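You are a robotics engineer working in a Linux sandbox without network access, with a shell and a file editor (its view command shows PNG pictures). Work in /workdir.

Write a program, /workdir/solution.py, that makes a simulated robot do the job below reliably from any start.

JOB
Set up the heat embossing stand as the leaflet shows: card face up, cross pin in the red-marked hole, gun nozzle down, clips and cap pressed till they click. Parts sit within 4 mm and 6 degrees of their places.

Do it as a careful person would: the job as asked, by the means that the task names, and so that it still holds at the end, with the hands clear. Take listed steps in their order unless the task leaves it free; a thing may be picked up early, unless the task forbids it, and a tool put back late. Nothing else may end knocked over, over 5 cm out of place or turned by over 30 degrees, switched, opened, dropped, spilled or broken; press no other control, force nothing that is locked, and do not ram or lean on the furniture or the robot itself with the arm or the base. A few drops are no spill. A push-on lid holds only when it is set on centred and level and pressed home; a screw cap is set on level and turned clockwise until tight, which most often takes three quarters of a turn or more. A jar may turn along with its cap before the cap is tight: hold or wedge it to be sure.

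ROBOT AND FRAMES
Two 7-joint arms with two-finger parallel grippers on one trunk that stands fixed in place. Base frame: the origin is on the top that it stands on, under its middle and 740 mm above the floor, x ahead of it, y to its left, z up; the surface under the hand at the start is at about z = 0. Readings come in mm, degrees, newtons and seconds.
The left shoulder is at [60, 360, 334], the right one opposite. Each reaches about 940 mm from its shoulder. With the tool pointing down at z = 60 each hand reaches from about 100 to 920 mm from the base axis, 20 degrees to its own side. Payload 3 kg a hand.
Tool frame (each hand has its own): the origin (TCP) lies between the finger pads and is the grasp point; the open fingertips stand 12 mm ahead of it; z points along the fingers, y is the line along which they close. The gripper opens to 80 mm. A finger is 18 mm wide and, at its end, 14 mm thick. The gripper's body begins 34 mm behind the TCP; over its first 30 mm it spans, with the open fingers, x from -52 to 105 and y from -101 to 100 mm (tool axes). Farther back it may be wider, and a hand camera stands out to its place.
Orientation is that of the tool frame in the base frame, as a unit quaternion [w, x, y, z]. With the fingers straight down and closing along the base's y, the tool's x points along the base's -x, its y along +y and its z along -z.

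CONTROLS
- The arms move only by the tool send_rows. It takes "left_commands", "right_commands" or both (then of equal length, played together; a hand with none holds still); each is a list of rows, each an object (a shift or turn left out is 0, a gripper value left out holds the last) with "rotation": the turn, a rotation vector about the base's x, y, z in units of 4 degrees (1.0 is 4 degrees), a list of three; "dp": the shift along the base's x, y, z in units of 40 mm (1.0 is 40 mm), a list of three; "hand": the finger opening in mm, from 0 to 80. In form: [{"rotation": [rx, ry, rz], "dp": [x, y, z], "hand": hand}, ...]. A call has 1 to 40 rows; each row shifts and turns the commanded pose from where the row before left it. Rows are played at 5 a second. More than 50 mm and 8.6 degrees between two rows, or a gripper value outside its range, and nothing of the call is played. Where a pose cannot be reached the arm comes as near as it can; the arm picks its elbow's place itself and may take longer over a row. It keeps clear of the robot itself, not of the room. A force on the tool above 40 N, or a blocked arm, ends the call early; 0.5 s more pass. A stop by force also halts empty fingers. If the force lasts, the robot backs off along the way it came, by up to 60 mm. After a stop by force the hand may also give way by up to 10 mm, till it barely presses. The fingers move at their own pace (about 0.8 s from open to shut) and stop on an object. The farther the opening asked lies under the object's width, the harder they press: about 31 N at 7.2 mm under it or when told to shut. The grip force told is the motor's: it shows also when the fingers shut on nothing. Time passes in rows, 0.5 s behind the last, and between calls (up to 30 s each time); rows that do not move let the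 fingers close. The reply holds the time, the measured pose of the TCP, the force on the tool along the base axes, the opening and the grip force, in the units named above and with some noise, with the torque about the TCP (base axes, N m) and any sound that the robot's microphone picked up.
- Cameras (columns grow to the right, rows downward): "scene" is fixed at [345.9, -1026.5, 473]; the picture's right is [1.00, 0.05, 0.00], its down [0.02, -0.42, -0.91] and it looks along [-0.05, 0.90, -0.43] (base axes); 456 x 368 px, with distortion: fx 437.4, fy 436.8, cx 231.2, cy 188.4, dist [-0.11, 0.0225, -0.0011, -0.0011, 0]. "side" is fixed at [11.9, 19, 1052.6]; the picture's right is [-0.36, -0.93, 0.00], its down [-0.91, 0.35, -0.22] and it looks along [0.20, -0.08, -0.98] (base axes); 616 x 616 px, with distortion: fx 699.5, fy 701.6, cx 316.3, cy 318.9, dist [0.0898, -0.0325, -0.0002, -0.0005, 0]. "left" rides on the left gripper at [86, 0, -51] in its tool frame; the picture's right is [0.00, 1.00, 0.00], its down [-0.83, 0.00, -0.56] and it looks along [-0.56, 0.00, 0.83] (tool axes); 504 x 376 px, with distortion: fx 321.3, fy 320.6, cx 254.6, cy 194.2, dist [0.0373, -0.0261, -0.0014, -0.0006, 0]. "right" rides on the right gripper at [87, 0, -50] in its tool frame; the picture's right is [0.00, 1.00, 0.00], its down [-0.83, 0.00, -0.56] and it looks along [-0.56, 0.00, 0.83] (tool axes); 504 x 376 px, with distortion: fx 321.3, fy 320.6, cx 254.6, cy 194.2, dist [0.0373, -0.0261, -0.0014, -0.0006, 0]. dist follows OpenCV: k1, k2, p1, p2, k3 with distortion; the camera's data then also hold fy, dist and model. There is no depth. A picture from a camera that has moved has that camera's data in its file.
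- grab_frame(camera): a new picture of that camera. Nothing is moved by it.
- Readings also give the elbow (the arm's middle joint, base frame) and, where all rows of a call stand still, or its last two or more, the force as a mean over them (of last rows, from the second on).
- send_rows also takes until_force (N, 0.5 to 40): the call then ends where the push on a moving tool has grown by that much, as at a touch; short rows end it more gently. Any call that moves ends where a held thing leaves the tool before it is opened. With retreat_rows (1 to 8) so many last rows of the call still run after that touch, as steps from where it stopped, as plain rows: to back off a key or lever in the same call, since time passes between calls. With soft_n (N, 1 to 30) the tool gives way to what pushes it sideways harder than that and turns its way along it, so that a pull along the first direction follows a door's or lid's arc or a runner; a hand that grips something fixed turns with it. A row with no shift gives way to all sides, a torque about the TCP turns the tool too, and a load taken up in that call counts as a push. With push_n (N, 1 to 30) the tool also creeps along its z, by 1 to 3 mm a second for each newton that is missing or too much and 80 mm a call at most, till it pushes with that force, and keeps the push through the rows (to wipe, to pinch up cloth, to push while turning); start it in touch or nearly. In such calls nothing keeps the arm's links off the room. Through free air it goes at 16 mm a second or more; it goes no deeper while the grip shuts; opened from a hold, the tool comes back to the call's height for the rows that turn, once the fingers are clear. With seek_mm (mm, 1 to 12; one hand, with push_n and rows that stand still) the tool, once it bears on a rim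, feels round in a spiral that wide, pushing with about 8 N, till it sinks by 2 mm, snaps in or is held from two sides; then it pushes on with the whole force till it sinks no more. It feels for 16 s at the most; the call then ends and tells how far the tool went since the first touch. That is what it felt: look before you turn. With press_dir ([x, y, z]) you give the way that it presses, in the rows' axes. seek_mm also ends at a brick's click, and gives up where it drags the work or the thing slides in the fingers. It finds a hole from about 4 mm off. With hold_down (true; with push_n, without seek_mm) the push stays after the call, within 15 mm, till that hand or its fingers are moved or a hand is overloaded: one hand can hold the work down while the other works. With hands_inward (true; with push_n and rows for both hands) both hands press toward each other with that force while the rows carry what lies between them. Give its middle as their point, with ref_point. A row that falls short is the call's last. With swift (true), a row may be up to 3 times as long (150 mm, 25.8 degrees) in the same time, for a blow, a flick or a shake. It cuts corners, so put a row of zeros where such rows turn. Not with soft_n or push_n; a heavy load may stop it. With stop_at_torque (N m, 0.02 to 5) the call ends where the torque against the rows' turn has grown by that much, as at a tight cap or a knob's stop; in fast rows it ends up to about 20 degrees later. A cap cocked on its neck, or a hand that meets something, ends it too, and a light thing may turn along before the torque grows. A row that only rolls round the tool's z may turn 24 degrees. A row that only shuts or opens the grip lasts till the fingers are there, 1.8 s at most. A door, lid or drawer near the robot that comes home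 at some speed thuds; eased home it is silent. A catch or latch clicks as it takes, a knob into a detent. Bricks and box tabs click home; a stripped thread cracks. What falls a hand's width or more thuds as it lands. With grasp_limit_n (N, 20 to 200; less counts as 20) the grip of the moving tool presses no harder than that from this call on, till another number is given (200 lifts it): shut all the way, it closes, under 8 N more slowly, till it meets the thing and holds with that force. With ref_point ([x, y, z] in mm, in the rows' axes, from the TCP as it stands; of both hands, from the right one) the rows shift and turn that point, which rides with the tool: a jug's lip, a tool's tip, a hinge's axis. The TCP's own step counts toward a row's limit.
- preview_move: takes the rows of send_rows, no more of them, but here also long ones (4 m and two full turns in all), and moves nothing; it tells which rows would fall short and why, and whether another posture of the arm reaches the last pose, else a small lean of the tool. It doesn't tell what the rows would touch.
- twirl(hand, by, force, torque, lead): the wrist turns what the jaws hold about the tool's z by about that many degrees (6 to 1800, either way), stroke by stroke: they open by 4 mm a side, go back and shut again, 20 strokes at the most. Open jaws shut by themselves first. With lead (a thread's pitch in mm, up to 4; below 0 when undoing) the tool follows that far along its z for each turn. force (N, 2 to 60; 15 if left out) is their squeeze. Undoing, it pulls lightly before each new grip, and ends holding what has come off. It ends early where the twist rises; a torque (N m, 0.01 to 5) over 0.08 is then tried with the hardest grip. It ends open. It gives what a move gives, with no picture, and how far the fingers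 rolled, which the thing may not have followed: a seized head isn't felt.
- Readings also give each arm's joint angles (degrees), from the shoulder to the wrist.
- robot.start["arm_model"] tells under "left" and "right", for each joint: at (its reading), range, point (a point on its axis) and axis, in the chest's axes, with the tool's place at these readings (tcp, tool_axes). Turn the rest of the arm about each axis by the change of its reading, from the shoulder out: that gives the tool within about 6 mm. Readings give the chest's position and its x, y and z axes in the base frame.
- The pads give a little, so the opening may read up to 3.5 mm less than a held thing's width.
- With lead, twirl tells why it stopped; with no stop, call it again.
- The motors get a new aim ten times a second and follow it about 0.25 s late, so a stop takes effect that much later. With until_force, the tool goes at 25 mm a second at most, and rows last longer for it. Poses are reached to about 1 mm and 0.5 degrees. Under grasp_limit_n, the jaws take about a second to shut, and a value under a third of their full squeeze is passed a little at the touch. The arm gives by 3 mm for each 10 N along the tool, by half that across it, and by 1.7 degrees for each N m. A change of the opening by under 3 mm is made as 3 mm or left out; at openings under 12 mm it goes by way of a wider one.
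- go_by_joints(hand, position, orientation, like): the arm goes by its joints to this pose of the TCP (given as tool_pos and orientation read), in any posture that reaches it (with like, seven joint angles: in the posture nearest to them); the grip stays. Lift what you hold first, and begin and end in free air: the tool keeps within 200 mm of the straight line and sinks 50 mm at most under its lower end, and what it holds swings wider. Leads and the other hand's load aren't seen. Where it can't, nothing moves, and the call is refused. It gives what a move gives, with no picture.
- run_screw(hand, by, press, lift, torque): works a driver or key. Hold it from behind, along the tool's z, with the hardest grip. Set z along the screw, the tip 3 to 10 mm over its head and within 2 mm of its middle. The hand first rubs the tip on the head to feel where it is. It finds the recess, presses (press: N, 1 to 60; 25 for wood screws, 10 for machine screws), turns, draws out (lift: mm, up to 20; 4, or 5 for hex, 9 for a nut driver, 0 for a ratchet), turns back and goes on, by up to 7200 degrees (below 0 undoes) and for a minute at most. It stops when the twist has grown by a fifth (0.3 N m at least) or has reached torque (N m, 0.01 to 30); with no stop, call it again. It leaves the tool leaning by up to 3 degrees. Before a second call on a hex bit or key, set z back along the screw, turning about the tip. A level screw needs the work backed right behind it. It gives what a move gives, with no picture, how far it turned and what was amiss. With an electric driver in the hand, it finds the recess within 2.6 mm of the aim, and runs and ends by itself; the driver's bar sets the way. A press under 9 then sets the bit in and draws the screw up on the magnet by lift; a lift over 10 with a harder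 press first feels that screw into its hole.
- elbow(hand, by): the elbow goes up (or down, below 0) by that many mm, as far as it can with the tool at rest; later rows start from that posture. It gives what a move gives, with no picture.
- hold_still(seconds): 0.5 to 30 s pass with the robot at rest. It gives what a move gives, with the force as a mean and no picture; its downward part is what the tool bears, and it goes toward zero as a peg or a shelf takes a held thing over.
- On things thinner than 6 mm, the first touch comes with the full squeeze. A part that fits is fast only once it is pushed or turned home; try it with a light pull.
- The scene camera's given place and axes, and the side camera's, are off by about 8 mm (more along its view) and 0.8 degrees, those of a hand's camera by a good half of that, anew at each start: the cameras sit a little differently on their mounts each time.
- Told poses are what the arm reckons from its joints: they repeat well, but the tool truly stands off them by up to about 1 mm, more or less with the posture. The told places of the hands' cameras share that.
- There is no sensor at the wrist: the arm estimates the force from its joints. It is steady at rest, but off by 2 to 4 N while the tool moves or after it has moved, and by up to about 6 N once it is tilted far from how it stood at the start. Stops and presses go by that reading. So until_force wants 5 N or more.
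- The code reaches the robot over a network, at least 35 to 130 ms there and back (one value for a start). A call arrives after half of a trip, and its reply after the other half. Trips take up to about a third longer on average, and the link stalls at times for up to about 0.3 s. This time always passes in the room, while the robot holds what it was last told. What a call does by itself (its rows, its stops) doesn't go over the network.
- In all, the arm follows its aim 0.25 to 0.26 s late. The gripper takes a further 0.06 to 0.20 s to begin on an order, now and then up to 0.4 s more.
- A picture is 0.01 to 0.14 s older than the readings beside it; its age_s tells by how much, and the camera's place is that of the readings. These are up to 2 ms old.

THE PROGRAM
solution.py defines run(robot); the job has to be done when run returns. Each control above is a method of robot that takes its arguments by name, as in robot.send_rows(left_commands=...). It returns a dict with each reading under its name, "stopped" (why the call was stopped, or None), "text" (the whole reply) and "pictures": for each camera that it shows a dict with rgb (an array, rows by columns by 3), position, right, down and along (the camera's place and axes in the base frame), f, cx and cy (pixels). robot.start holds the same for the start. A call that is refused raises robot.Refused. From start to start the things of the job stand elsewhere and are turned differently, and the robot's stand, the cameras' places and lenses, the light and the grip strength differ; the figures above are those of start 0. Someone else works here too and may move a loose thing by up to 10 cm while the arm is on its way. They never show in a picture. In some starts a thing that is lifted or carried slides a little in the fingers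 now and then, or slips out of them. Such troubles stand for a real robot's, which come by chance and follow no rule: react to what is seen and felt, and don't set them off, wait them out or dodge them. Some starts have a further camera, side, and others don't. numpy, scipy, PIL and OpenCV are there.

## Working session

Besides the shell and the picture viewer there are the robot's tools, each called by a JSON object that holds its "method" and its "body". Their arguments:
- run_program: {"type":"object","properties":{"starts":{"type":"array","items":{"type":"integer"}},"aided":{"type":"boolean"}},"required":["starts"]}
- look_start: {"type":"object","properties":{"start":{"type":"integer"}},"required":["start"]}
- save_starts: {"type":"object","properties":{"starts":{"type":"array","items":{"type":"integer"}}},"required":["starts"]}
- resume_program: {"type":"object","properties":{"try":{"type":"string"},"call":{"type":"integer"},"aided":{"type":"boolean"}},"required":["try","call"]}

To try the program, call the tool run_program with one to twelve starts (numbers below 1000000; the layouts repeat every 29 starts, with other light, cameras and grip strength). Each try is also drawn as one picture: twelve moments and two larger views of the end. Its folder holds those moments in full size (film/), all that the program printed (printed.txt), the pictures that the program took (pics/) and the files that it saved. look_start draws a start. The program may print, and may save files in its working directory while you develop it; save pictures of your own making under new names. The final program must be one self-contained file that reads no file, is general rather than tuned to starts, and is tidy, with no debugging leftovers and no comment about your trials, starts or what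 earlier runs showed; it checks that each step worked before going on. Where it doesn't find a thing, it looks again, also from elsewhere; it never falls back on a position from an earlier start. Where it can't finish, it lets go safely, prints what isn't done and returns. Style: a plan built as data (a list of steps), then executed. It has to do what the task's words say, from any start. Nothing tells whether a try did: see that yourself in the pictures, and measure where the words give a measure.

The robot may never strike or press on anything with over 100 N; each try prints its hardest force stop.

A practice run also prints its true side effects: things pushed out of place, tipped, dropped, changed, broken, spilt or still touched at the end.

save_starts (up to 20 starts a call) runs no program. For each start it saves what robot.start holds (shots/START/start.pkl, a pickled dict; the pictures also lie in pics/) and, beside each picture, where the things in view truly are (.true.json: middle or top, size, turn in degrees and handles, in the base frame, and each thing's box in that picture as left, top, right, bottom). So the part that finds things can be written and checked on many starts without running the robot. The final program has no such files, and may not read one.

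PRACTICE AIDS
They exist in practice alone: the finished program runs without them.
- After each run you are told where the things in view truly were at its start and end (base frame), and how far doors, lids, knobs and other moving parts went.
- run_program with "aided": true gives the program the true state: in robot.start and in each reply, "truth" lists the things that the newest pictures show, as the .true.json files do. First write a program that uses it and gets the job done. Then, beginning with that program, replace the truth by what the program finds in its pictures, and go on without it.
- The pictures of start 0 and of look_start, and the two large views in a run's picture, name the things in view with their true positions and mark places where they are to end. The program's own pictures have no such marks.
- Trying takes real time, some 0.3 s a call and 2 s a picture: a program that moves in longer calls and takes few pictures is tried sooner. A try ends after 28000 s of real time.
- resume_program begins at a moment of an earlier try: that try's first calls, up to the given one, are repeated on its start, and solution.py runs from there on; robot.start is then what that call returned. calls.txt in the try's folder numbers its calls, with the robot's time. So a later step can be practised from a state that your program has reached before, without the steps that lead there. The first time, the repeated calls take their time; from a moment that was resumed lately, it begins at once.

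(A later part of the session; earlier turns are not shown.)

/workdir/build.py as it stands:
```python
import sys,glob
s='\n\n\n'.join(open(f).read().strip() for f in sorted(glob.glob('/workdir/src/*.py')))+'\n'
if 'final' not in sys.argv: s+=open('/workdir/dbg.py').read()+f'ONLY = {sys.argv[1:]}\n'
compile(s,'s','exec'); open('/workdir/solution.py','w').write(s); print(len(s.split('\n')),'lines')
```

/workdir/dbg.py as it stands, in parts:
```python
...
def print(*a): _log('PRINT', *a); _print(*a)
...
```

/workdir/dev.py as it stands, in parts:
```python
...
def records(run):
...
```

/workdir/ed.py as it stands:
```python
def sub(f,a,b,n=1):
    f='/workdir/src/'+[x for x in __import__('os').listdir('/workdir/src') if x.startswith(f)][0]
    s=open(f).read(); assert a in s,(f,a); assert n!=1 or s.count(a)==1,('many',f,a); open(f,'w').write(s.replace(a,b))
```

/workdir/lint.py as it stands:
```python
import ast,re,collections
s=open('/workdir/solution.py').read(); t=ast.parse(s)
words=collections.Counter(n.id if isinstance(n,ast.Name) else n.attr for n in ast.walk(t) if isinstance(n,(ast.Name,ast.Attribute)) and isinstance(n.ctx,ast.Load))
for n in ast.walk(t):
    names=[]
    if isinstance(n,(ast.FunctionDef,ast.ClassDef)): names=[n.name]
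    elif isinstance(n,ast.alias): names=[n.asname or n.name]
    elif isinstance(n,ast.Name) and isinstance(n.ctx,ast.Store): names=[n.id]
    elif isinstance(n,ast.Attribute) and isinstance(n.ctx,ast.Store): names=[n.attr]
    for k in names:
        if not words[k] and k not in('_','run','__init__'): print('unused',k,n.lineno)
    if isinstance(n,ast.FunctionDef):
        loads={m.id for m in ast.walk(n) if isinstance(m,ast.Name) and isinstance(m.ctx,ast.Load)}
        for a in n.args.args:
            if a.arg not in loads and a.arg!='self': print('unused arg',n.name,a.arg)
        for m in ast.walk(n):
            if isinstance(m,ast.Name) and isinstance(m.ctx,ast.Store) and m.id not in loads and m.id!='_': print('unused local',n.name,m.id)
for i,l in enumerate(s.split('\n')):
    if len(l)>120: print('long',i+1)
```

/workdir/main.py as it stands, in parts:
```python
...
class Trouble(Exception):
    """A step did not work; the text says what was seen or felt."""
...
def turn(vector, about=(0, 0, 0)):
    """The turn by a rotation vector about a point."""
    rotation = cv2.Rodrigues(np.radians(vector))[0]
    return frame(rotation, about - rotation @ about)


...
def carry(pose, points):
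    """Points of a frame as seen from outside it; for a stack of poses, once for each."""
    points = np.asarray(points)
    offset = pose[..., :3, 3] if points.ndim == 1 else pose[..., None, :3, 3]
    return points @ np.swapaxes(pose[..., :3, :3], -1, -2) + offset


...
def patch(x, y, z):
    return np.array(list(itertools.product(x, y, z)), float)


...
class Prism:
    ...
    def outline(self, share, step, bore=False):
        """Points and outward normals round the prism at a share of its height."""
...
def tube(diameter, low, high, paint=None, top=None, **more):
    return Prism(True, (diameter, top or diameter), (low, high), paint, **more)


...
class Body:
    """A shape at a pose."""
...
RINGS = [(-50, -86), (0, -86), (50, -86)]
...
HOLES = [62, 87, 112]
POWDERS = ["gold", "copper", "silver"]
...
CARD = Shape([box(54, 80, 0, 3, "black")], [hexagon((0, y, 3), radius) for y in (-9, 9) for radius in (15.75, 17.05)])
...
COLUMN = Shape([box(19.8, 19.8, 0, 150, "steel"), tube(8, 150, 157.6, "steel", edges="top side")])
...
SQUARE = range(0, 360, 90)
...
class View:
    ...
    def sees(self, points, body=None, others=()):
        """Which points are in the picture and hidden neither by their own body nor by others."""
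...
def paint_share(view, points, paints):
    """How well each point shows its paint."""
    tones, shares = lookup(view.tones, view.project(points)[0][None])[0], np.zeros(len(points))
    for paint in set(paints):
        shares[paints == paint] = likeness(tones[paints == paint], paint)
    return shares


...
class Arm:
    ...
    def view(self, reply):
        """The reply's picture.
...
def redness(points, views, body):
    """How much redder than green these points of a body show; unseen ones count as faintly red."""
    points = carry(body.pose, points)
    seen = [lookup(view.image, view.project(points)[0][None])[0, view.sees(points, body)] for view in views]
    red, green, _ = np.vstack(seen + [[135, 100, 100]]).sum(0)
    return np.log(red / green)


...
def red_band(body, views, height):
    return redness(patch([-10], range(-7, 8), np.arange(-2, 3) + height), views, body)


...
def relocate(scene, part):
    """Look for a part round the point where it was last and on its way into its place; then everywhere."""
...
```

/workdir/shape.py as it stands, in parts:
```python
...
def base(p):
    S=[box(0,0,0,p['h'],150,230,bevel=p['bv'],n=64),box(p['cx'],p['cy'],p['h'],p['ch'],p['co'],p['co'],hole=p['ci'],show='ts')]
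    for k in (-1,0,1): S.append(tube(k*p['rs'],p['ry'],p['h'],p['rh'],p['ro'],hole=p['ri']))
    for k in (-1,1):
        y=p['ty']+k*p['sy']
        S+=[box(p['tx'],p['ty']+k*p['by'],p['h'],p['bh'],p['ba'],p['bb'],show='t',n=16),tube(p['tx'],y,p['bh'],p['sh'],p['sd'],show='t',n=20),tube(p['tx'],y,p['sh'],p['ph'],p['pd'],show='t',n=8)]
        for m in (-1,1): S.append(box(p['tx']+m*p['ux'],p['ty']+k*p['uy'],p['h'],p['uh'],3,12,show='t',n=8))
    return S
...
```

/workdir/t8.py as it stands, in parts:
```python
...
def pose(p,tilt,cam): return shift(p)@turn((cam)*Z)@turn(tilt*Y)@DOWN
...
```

```bash
cd /workdir; grep -H "find card" runs/0[3-5]*_*/log.txt | awk '{print $NF}' | sed 's/\.[0-9]//g' | sort | uniq -c;  grep -H "find card" runs/0[3-5]*_*/log.txt | grep -v ':\[[0-9][0-9] [0-9][0-9]\]' | cut -c1-150; cat sv.py; cat runs/057_start170/log.txt | sed -n 28,60p | cut -c1-200
```

```text
      1 -0/-50
     58 -0/-90
      1 -0/-91
      1 0/-89
     67 0/-90
      2 1/-50
      1 2/-81
      1 2/-88
      4 90/-90
     21 lost
runs/030_start14/log.txt:[125 182] find card e[1.4 -1.1 1.3] lean 0.0/0 yaw -0.5/-91
runs/037_start18/log.txt:[116 164] find card e[-15.9 50.5 -9. ] lean 0.0/0 yaw 90.1/-90
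runs/037_start18/log.txt:[179 252] find card e[-12.9 51.6 -5. ] lean 7.7/0 yaw 90.1/-90
runs/037_start18/log.txt:[221 307] find card e[-13.5 51.9 -8.5] lean 0.0/0 yaw 90.5/-90
runs/037_start18/log.txt:[262 372] find card e[-7.7 52. -8.7] lean 0.0/0 yaw 90.5/-90
runs/037_start24/log.txt:[121 177] find card e[-0.7 -0.3 -1.4] lean 0.0/0 yaw 2.3/-88
runs/037_start27/log.txt:[478 636] find card e[1.1 0. -1.4] lean 0.0/0 yaw -0.0/-90
runs/040_start12/log.txt:[145 215] find card e[2. 0.7 -1.7] lean 0.0/0 yaw -0.0/-90
runs/041_start13/log.txt:[112 158] find card e[0.2 0.6 -2.8] lean 0.0/0 yaw 0.0/-90
runs/041_start15/log.txt:[90 113] find card lost
runs/041_start15/log.txt:[151 178] find card e[-0.2 0.9 -1.8] lean 0.0/0 yaw -0.1/-90
runs/041_start16/log.txt:[113 161] find card e[1.2 -0.3 -2.1] lean 0.0/0 yaw 0.2/-90
runs/042_start15/log.txt:[90 112] find card e[0.2 0.8 -1.6] lean 0.0/0 yaw -0.2/-90
runs/047_start104/log.txt:[112 162] find card e[0.5 -0.4 -1. ] lean 0.0/0 yaw 0.1/-90
runs/050_start128/log.txt:[108 158] find card lost
runs/050_start128/log.txt:[143 197] find card e[102.1 -248.4 8.3] lean 11.1/17 yaw 1.9/-50
runs/050_start128/log.txt:[177 253] find card lost
runs/050_start128/log.txt:[213 290] find card lost
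runs/050_start128/log.txt:[223 301] find card lost
runs/050_start128/log.txt:[231 301] find card lost
runs/050_start128/log.txt:[247 327] find card lost
runs/050_start128/log.txt:[283 367] find card e[102.2 -248.5 7.3] lean 10.5/17 yaw 1.7/-50
runs/050_start128/log.txt:[311 412] find card lost
runs/050_start128/log.txt:[347 454] find card lost
runs/050_start128/log.txt:[353 464] find card lost
runs/050_start128/log.txt:[361 464] find card lost
runs/050_start128/log.txt:[377 489] find card e[104.7 -242.9 -0.8] lean 0.0/17 yaw -0.6/-50
runs/050_start128/log.txt:[400 532] find card lost
runs/050_start128/log.txt:[436 573] find card lost
runs/050_start128/log.txt:[447 584] find card lost
runs/050_start128/log.txt:[455 584] find card lost
runs/050_start128/log.txt:[471 609] find card lost
runs/050_start128/log.txt:[507 650] find card lost
runs/050_start128/log.txt:[517 660] find card lost
runs/050_start128/log.txt:[525 660] find card lost
runs/051_start136/log.txt:[111 159] find card e[-0.9 -1. -0.3] lean 0.0/0 yaw 0.8/-89
runs/051_start137/log.txt:[114 163] find card e[0.4 0.6 -1.6] lean 0.0/0 yaw 0.7/-90
runs/052_start136/log.txt:[120 175] find card e[-0.9 -0.5 -0.9] lean 0.0/0 yaw 0.0/-90
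runs/052_start151/log.txt:[112 160] find card e[0.1 -0.7 -0.9] lean 27.4/27 yaw 2.2/-81
"sv.py run-glob: replay the survey of recorded runs and compare with the truth"
from pl import *
from multiprocessing import Pool
NAMES = {'tile': 'white tile', 'card': 'powdered card', 'column': 'square column', 'pin': 'cross pin', 'holder': 'holder arm', 'cap': 'column cap','gun': 'heat gun', 'first clip': 'red clip', 'second clip': 'red clip'}
def one(run):
    s=int(run.split('start')[1]); t0=time.process_time(); sc=Scene(Rob(s%29))
    files=sorted([f for f in glob.glob(f'runs/{run}/pics/*.png') if not os.path.basename(f).startswith('000_')],key=lambda f:int(os.path.basename(f).split('_')[0]))[:12]
    R=pickle.load(open(f'runs/{run}/rec.pkl','rb')); M={h:Mount() for h in SIDES}
    views=[View(loadpic(f),R['views'][i]['gap'],M[f.split('_')[-1][:-4]]) for i,f in enumerate(files)]
    for m in M.values():
        own=[v for v in views[:8] if v.mount is m]; find_cast(own); find_fingers(finger_view(own))
    sc.find_stand(views); got={}; note=sc.note
    sc.note=lambda p,b,s,v:(got.update({p.name:s}),note(p,b,s,v))
    for p in sc.parts.values(): sc.find_at_start(p,views)
    d=pickle.load(open(f'scenes/{s%29}.pkl','rb')); out=''
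    for k,p in sc.parts.items():
        if p.lost: out+=f' {k}:LOST'; continue
        e=min(distance(p.body.middle,Body(p.kind.shape,q).middle) for j,q in d['poses'].items() if j==k or 'clip' in j and 'clip' in k)
        if e>4 or got[k]<0.6: out+=f' {k}:e{e:.0f},s{got[k]:.2f}'
    lf=sc.walls[-1].pose[:3,3]-d['leaflet'][:3,3]
    return f'{run} {time.process_time()-t0:.0f}s board{(sc.board.pose-d["board"])[:3,3].round(1)} leaflet{lf.round()}{out}'
if __name__=='__main__':
    runs=[d[5:] for g in sys.argv[1:] for d in sorted(glob.glob('runs/'+g))]
    with Pool(2) as p:
        for r in p.imap(one,runs): print(r,flush=True)
[98 145] track base e[0.5 0.7 -1.6] lean 0.0/0 yaw 0.1/-90 0.54 |
[100 149] settle [0.1 -0.2 0.1] [23. 20. 14. 144. -18. 17. -35.] [372. 1. 17. -48.]
[101 151] feel touch [0.6 0.4 5.1] F [1.0, 2.0, 2.2] gap 53.3
[101 151] short 3.1
[105 155] track base e[0.2 0.2 -1.3] lean 0.0/0 yaw 0.1/-90 0.60 |
[105 155] confirm ok card e[0.4 -1.4 0.3] lean 0.9/0 yaw -0.2/-90 0.74
[105 155] leg first clip right [169. 201. 17.] tilt 0 cam -60 -> [402. -118. 50.] tilt 0 cam -100 1.3s
[110 162] elbow right [173. -151. 558.] -> [141. -144. 565.] [65. 31. 14. 121. -14. 30. -31.] tool moved 0.6
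[112 163] refine first clip e[0.4 1. -0. ] lean 0.0/0 0.43 13
[112 163] leg first clip right [168. 201. 17.] tilt 0 cam -60 -> [402. -118. 50.] tilt 0 cam -100 1.2s
[119 172] shut 0.0 [66. 37. 12. 120. -17. 25. -29.] [494. 0. 24. -40.]
[121 176] PRINT Trying again, as the fingers shut to 0 mm, which does not fit the first clip.
[129 185] track base e[0.2 0.2 -0.6] lean 0.0/0 yaw 0.1/-90 0.00 |
[129 185] confirm NO first clip e[59.4 56. -0. ] lean 0.0/0 0.00
[141 201] track base e[0.2 0.2 -0.6] lean 0.0/0 yaw 0.1/-90 0.00 |
[141 201] find first clip e[-0.3 0.2 0. ] lean 0.0/0
[141 201] leg first clip right [109. 145. 19.] tilt 10 cam -19 -> [402. -118. 53.] tilt 10 cam -150 1.3s
[147 211] refine first clip e[-0.1 0. -0. ] lean 0.0/0 0.79 4
[147 211] leg first clip right [109. 145. 19.] tilt 10 cam -19 -> [402. -118. 53.] tilt 10 cam -150 1.4s
[154 220] shut 16.1 [68. 31. 15. 129. -40. 28. -44.] [441. 13. 23. -66.]
[158 226] load first clip e[-0.1 -0.2 -0.3] lean 0.3/0 0.67
[158 226] track base e[0.2 0.3 -1.4] lean 0.0/0 yaw -0.1/-90 0.68 |
[162 232] settle [-0.1 -0.2 -0.5] [39. 15. -4. 146. 4. 29. 2.] [369. 1. 29. 4.]
[163 234] feel touch [0.1 -0.4 9.3] F [0.1, 2.1, 0.1] gap 16.1
[164 238] wiggle [402.4 -118.1 57.5] [-0.7, 0.9, -0.3]
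[165 240] feel touch [-0.2 -0.1 4.2] F [0.0, 0.2, 2.6] gap 16.1
[165 240] short 2.2
[170 245] send_rows heard = snap 0.3 28.1
[175 250] track base e[0.2 0.5 -1.2] lean 0.0/0 yaw 0.1/-90 0.74 |
[175 250] confirm ok first clip e[0.1 0.1 -1.1] lean 0.5/0 0.85
[175 250] leg second clip right [223. 118. 26.] tilt 0 cam -90 -> [402. -12. 50.] tilt 0 cam -70 1.4s
[181 257] refine second clip e[0.2 1.2 -0. ] lean 0.0/0 0.48 13
[181 257] leg second clip right [223. 118. 26.] tilt 0 cam -90 -> [402. -12. 50.] tilt 0 cam -70 1.4s
```

```bash
cd /workdir; cp -r src src_057; python3 - <<'E'
from ed import sub
sub('f','''def red_band(body, views, height):
    return redness(patch([-10], range(-7, 8), np.arange(-2, 3) + height), views, body)


def column_facing(body, views):
    """The column's pose with its red band toward its -x."""
    return max((Body(COLUMN, body.pose @ turn(spin * Z)) for spin in (0, 90, 180, 270)),
               key=lambda b: max(red_band(b, views, height) for height in HOLES))
''','''def red_marks(body, views):
    """How red the column's two plain faces show at the height of each hole."""
    return [redness(patch([-10, 10], range(-7, 8), np.arange(-2, 3) + hole), views, body) for hole in HOLES]


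def column_facing(body, views):
    """The column's pose with its red marks on its x faces, of two such poses the one that needs less turning."""
    poses = sorted((body.pose @ turn(spin * Z) for spin in SQUARE), key=lambda pose: -pose[0, 0])[:2]
    return max((Body(COLUMN, pose) for pose in poses), key=lambda b: max(red_marks(b, views)))
''')
sub('i','''def hanging(hole):''','''def red_hole(scene):
    """The height of the column's red-marked hole; where no mark shows, the column is looked at again."""
    column = scene.parts["column"]
    for _ in range(3):
        if not column.lost:
            marks = red_marks(column.body, column.views)
            if max(marks) > RED:
                return HOLES[np.argmax(marks)]
        relocate(scene, column)
    raise Trouble("the column shows no red mark")


def hanging(hole):''')
sub('i','''    column, holder = parts["column"], parts["holder"]
    if column.lost:
        raise Trouble("the column was not found")
    hole = max(HOLES, key=lambda height: red_band(column.body, column.views, height))
''','''    column, holder, hole = parts["column"], parts["holder"], red_hole(scene)
''')
sub('i','TRIES = 8\n','TRIES = 8\nRED = 0.45\n')
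E
cat > mg.py <<'E'
"margins of the colour decisions in recorded surveys"
from pl import *
from multiprocessing import Pool
def one(run):
    try: rec,view=records(run)
    except Exception as e: return run+' '+repr(e)[:60]
    V=[view(i) for i in range(12)]; B=rec[0]['bodies']
    if 'column' not in B or 'card' not in B: return run+' no'
    col=B['column']; a=red_marks(col,V); b=red_marks(Body(COLUMN,col.pose@turn(90*Z)),V)
    half=patch(range(-18, 19), range(-28, -9), [3]); c=[redness(half,V,Body(CARD,B['card'].pose@turn(s*Z))) for s in (0,180)]
    band = tube(37.5, 21.8, 21.8).outline(0, 4)[0]; base=B['base']
    def share(ring, powder):
        points = carry(base.pose, band + [*ring, 0])
        return sum(paint_share(view, points, np.full(len(points), powder)) @ view.sees(points) for view in V)
    S={(r,p):share(r,p) for r in RINGS for p in POWDERS}
    o=sorted(((sum(S[r,p] for r,p in zip(RINGS,order)),order) for order in itertools.permutations(POWDERS)),reverse=True)
    return f'{run} marks {np.round(a,2)} other {np.round(b,2)} card {c[0]-c[1]:.3f} rings {o[0][0]:.0f}/{o[1][0]:.0f} {o[0][1][0]}'
if __name__=='__main__':
    runs=[d[5:] for g in sys.argv[1:] for d in sorted(glob.glob('runs/'+g))]
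    with Pool(2) as p:
        for r in p.imap(one,runs): print(r,flush=True)
E
export OMP_NUM_THREADS=1 OPENBLAS_NUM_THREADS=1; time python3 mg.py '05[0127]_*' '047_*'
```

```text
050_start116 marks [0.17 0.72 0.15] other [0.11 0.08 0.07] card 0.059 rings 610/212 gold
050_start124 marks [0.26 1.07 0.19] other [0.2  0.17 0.17] card 0.073 rings 683/250 gold
050_start125 marks [0.18 0.96 0.14] other [0.13 0.1  0.09] card 0.072 rings 574/203 gold
050_start126 marks [0.09 0.9  0.08] other [0.1  0.07 0.06] card 0.067 rings 688/243 gold
050_start127 marks [0.22 0.91 0.17] other [0.17 0.14 0.15] card 0.075 rings 691/255 gold
050_start128 marks [0.14 1.04 0.12] other [0.11 0.09 0.07] card 0.066 rings 574/201 gold
050_start129 marks [0.18 0.97 0.15] other [0.14 0.11 0.11] card 0.057 rings 552/199 gold
050_start130 marks [0.14 0.99 0.1 ] other [0.1  0.07 0.06] card 0.064 rings 584/209 gold
050_start131 marks [0.21 1.01 0.15] other [0.17 0.14 0.13] card 0.081 rings 694/259 gold
050_start132 marks [0.15 0.96 0.08] other [0.1  0.07 0.07] card 0.068 rings 685/247 gold
050_start133 marks [0.15 0.9  0.1 ] other [0.1  0.08 0.06] card 0.069 rings 663/242 gold
050_start134 marks [0.16 0.88 0.11] other [0.12 0.09 0.09] card 0.066 rings 699/252 gold
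051_start128 marks [0.15 1.02 0.11] other [0.12 0.08 0.07] card 0.065 rings 575/201 gold
051_start132 marks [0.14 0.9  0.07] other [0.1  0.07 0.08] card 0.064 rings 687/248 gold
051_start135 marks [0.18 0.78 0.2 ] other [0.13 0.11 0.12] card 0.071 rings 640/224 gold
051_start136 marks [0.18 0.77 0.14] other [0.11 0.09 0.05] card 0.071 rings 716/249 gold
051_start137 marks [0.15 0.9  0.09] other [0.1  0.08 0.07] card 0.073 rings 690/249 gold
051_start138 marks [0.19 0.74 0.14] other [0.14 0.1  0.1 ] card 0.075 rings 750/265 gold
051_start139 marks [0.15 0.78 0.09] other [0.1  0.08 0.08] card 0.075 rings 702/252 gold
051_start140 marks [0.2  0.8  0.13] other [0.15 0.14 0.13] card 0.070 rings 744/264 gold
051_start141 marks [0.16 0.89 0.12] other [0.11 0.09 0.07] card 0.052 rings 693/249 gold
051_start142 marks [0.22 0.75 0.17] other [0.15 0.12 0.11] card 0.073 rings 715/253 gold
051_start143 marks [0.25 0.85 0.21] other [0.19 0.17 0.17] card 0.071 rings 727/255 gold
051_start144 marks [0.17 0.75 0.1 ] other [0.1  0.08 0.07] card 0.080 rings 753/275 gold
052_start136 marks [0.17 0.76 0.14] other [0.11 0.09 0.05] card 0.065 rings 712/248 gold
052_start140 marks [0.21 0.74 0.13] other [0.16 0.14 0.11] card 0.070 rings 744/263 gold
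052_start142 marks [0.22 0.75 0.18] other [0.15 0.13 0.11] card 0.077 rings 714/254 gold
052_start143 marks [0.25 0.84 0.22] other [0.19 0.17 0.17] card 0.078 rings 723/253 gold
052_start145 marks [0.17 0.8  0.13] other [0.1  0.07 0.05] card 0.059 rings 601/209 gold
052_start146 marks [0.16 0.88 0.12] other [0.12 0.09 0.1 ] card 0.070 rings 705/253 gold
052_start147 marks [0.2  1.05 0.14] other [0.15 0.14 0.13] card 0.070 rings 663/239 gold
052_start148 marks [0.14 0.91 0.07] other [0.1  0.08 0.07] card 0.067 rings 707/254 gold
052_start149 marks [0.14 0.9  0.09] other [0.09 0.05 0.05] card 0.066 rings 714/256 gold
052_start150 marks [0.25 0.84 0.21] other [0.18 0.16 0.15] card 0.074 rings 743/259 gold
052_start151 marks [0.19 0.97 0.12] other [0.15 0.11 0.09] card 0.077 rings 705/258 gold
052_start152 marks [0.26 0.98 0.23] other [0.23 0.2  0.17] card 0.080 rings 584/207 gold
057_start140 marks [0.21 0.78 0.14] other [0.15 0.14 0.13] card 0.082 rings 750/263 gold
057_start157 marks [0.13 0.98 0.11] other [0.1  0.07 0.06] card 0.052 rings 554/200 gold
057_start165 marks [0.24 0.78 0.23] other [0.17 0.15 0.15] card 0.084 rings 744/255 gold
057_start166 marks [0.17 0.87 0.11] other [0.13 0.1  0.1 ] card 0.059 rings 681/249 gold
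057_start167 marks [0.21 0.68 0.17] other [0.16 0.13 0.12] card 0.081 rings 743/255 gold
057_start168 marks [0.19 0.83 0.13] other [0.14 0.14 0.13] card 0.070 rings 687/248 gold
057_start169 marks [0.15 0.81 0.1 ] other [0.07 0.08 0.07] card 0.047 rings 745/269 gold
057_start170 marks [0.18 0.94 0.12] other [0.14 0.11 0.12] card 0.066 rings 694/251 gold
057_start171 marks [0.2  0.7  0.15] other [0.11 0.1  0.1 ] card 0.076 rings 710/247 gold
057_start31 marks [0.18 0.88 0.14] other [0.14 0.13 0.12] card 0.061 rings 688/247 gold
047_start100 marks [0.15 1.01 0.14] other [0.12 0.09 0.09] card 0.067 rings 571/205 gold
047_start103 marks [0.23 1.05 0.18] other [0.18 0.17 0.18] card 0.064 rings 691/248 gold
047_start104 marks [0.23 1.06 0.17] other [0.17 0.14 0.14] card 0.078 rings 636/225 gold
047_start105 marks [0.21 1.01 0.15] other [0.14 0.12 0.11] card 0.066 rings 679/247 gold
047_start106 marks [0.16 0.79 0.13] other [0.11 0.08 0.06] card 0.065 rings 647/227 gold
047_start107 marks [0.2  0.78 0.17] other [0.14 0.11 0.11] card 0.073 rings 767/266 gold
047_start108 marks [0.17 0.98 0.11] other [0.14 0.12 0.09] card 0.068 rings 681/246 gold
047_start109 marks [0.2  0.74 0.16] other [0.14 0.11 0.11] card 0.071 rings 736/255 gold
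047_start110 marks [0.2  1.   0.17] other [0.15 0.15 0.12] card 0.054 rings 669/237 gold
047_start111 marks [0.24 0.8  0.17] other [0.2  0.16 0.16] card 0.082 rings 742/275 gold
047_start112 marks [0.16 0.96 0.1 ] other [0.11 0.09 0.09] card 0.064 rings 683/246 gold
047_start113 marks [0.19 0.75 0.14] other [0.12 0.08 0.08] card 0.078 rings 727/258 gold
real	0m21.578s
user	0m36.279s
sys	0m5.055s
```

```bash
cd /workdir; python3 build.py; python3 lint.py; for r in 047 048 049 050 051 052 054 055 056 057; do echo -n "$r: "; grep -l "stand is set up" runs/${r}_*/printed.txt | wc -l | tr '\n' '/'; ls -d runs/${r}_* | wc -l; done; grep -h "Stopping" runs/0[45]*/printed.txt | sort | uniq -c; df -h /workdir | tail -1
```

```text
2261 lines
unused local stances cost
unused local stances cost
unused local stances cost
unused arg _leg scene
unused arg _look arm
unused arg _fore link
unused arg _reach arm
unused __getattr__ 2166
long 2152
long 2160
long 2161
long 2170
long 2172
long 2173
long 2174
long 2175
long 2178
long 2179
long 2180
long 2190
long 2192
long 2193
long 2194
long 2195
long 2208
long 2218
long 2228
long 2229
long 2240
long 2242
long 2250
047: 11/12
048: 0/2
049: 11/12
050: 10/12
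051: 12/12
052: 12/12
054: 2/2
055: 0/0
056: 0/6
057: 10/10
      2 Stopping, as the cap could not be brought to its place.
      1 Stopping, as the card could not be brought to its place.
      2 Stopping, as the copper pot could not be brought to its place.
      1 Stopping, as the gun could not be brought to its place.
      3 Stopping, as the holder could not be brought to its place.
      3 Stopping, as the pin could not be brought to its place.
      1 Stopping, as the tile could not be brought to its place.
/dev/vda        252G  5.3G   76G   7% /grep: runs/055_*/printed.txt: No such file or directory
ls: cannot access 'runs/055_*': No such file or directory
```

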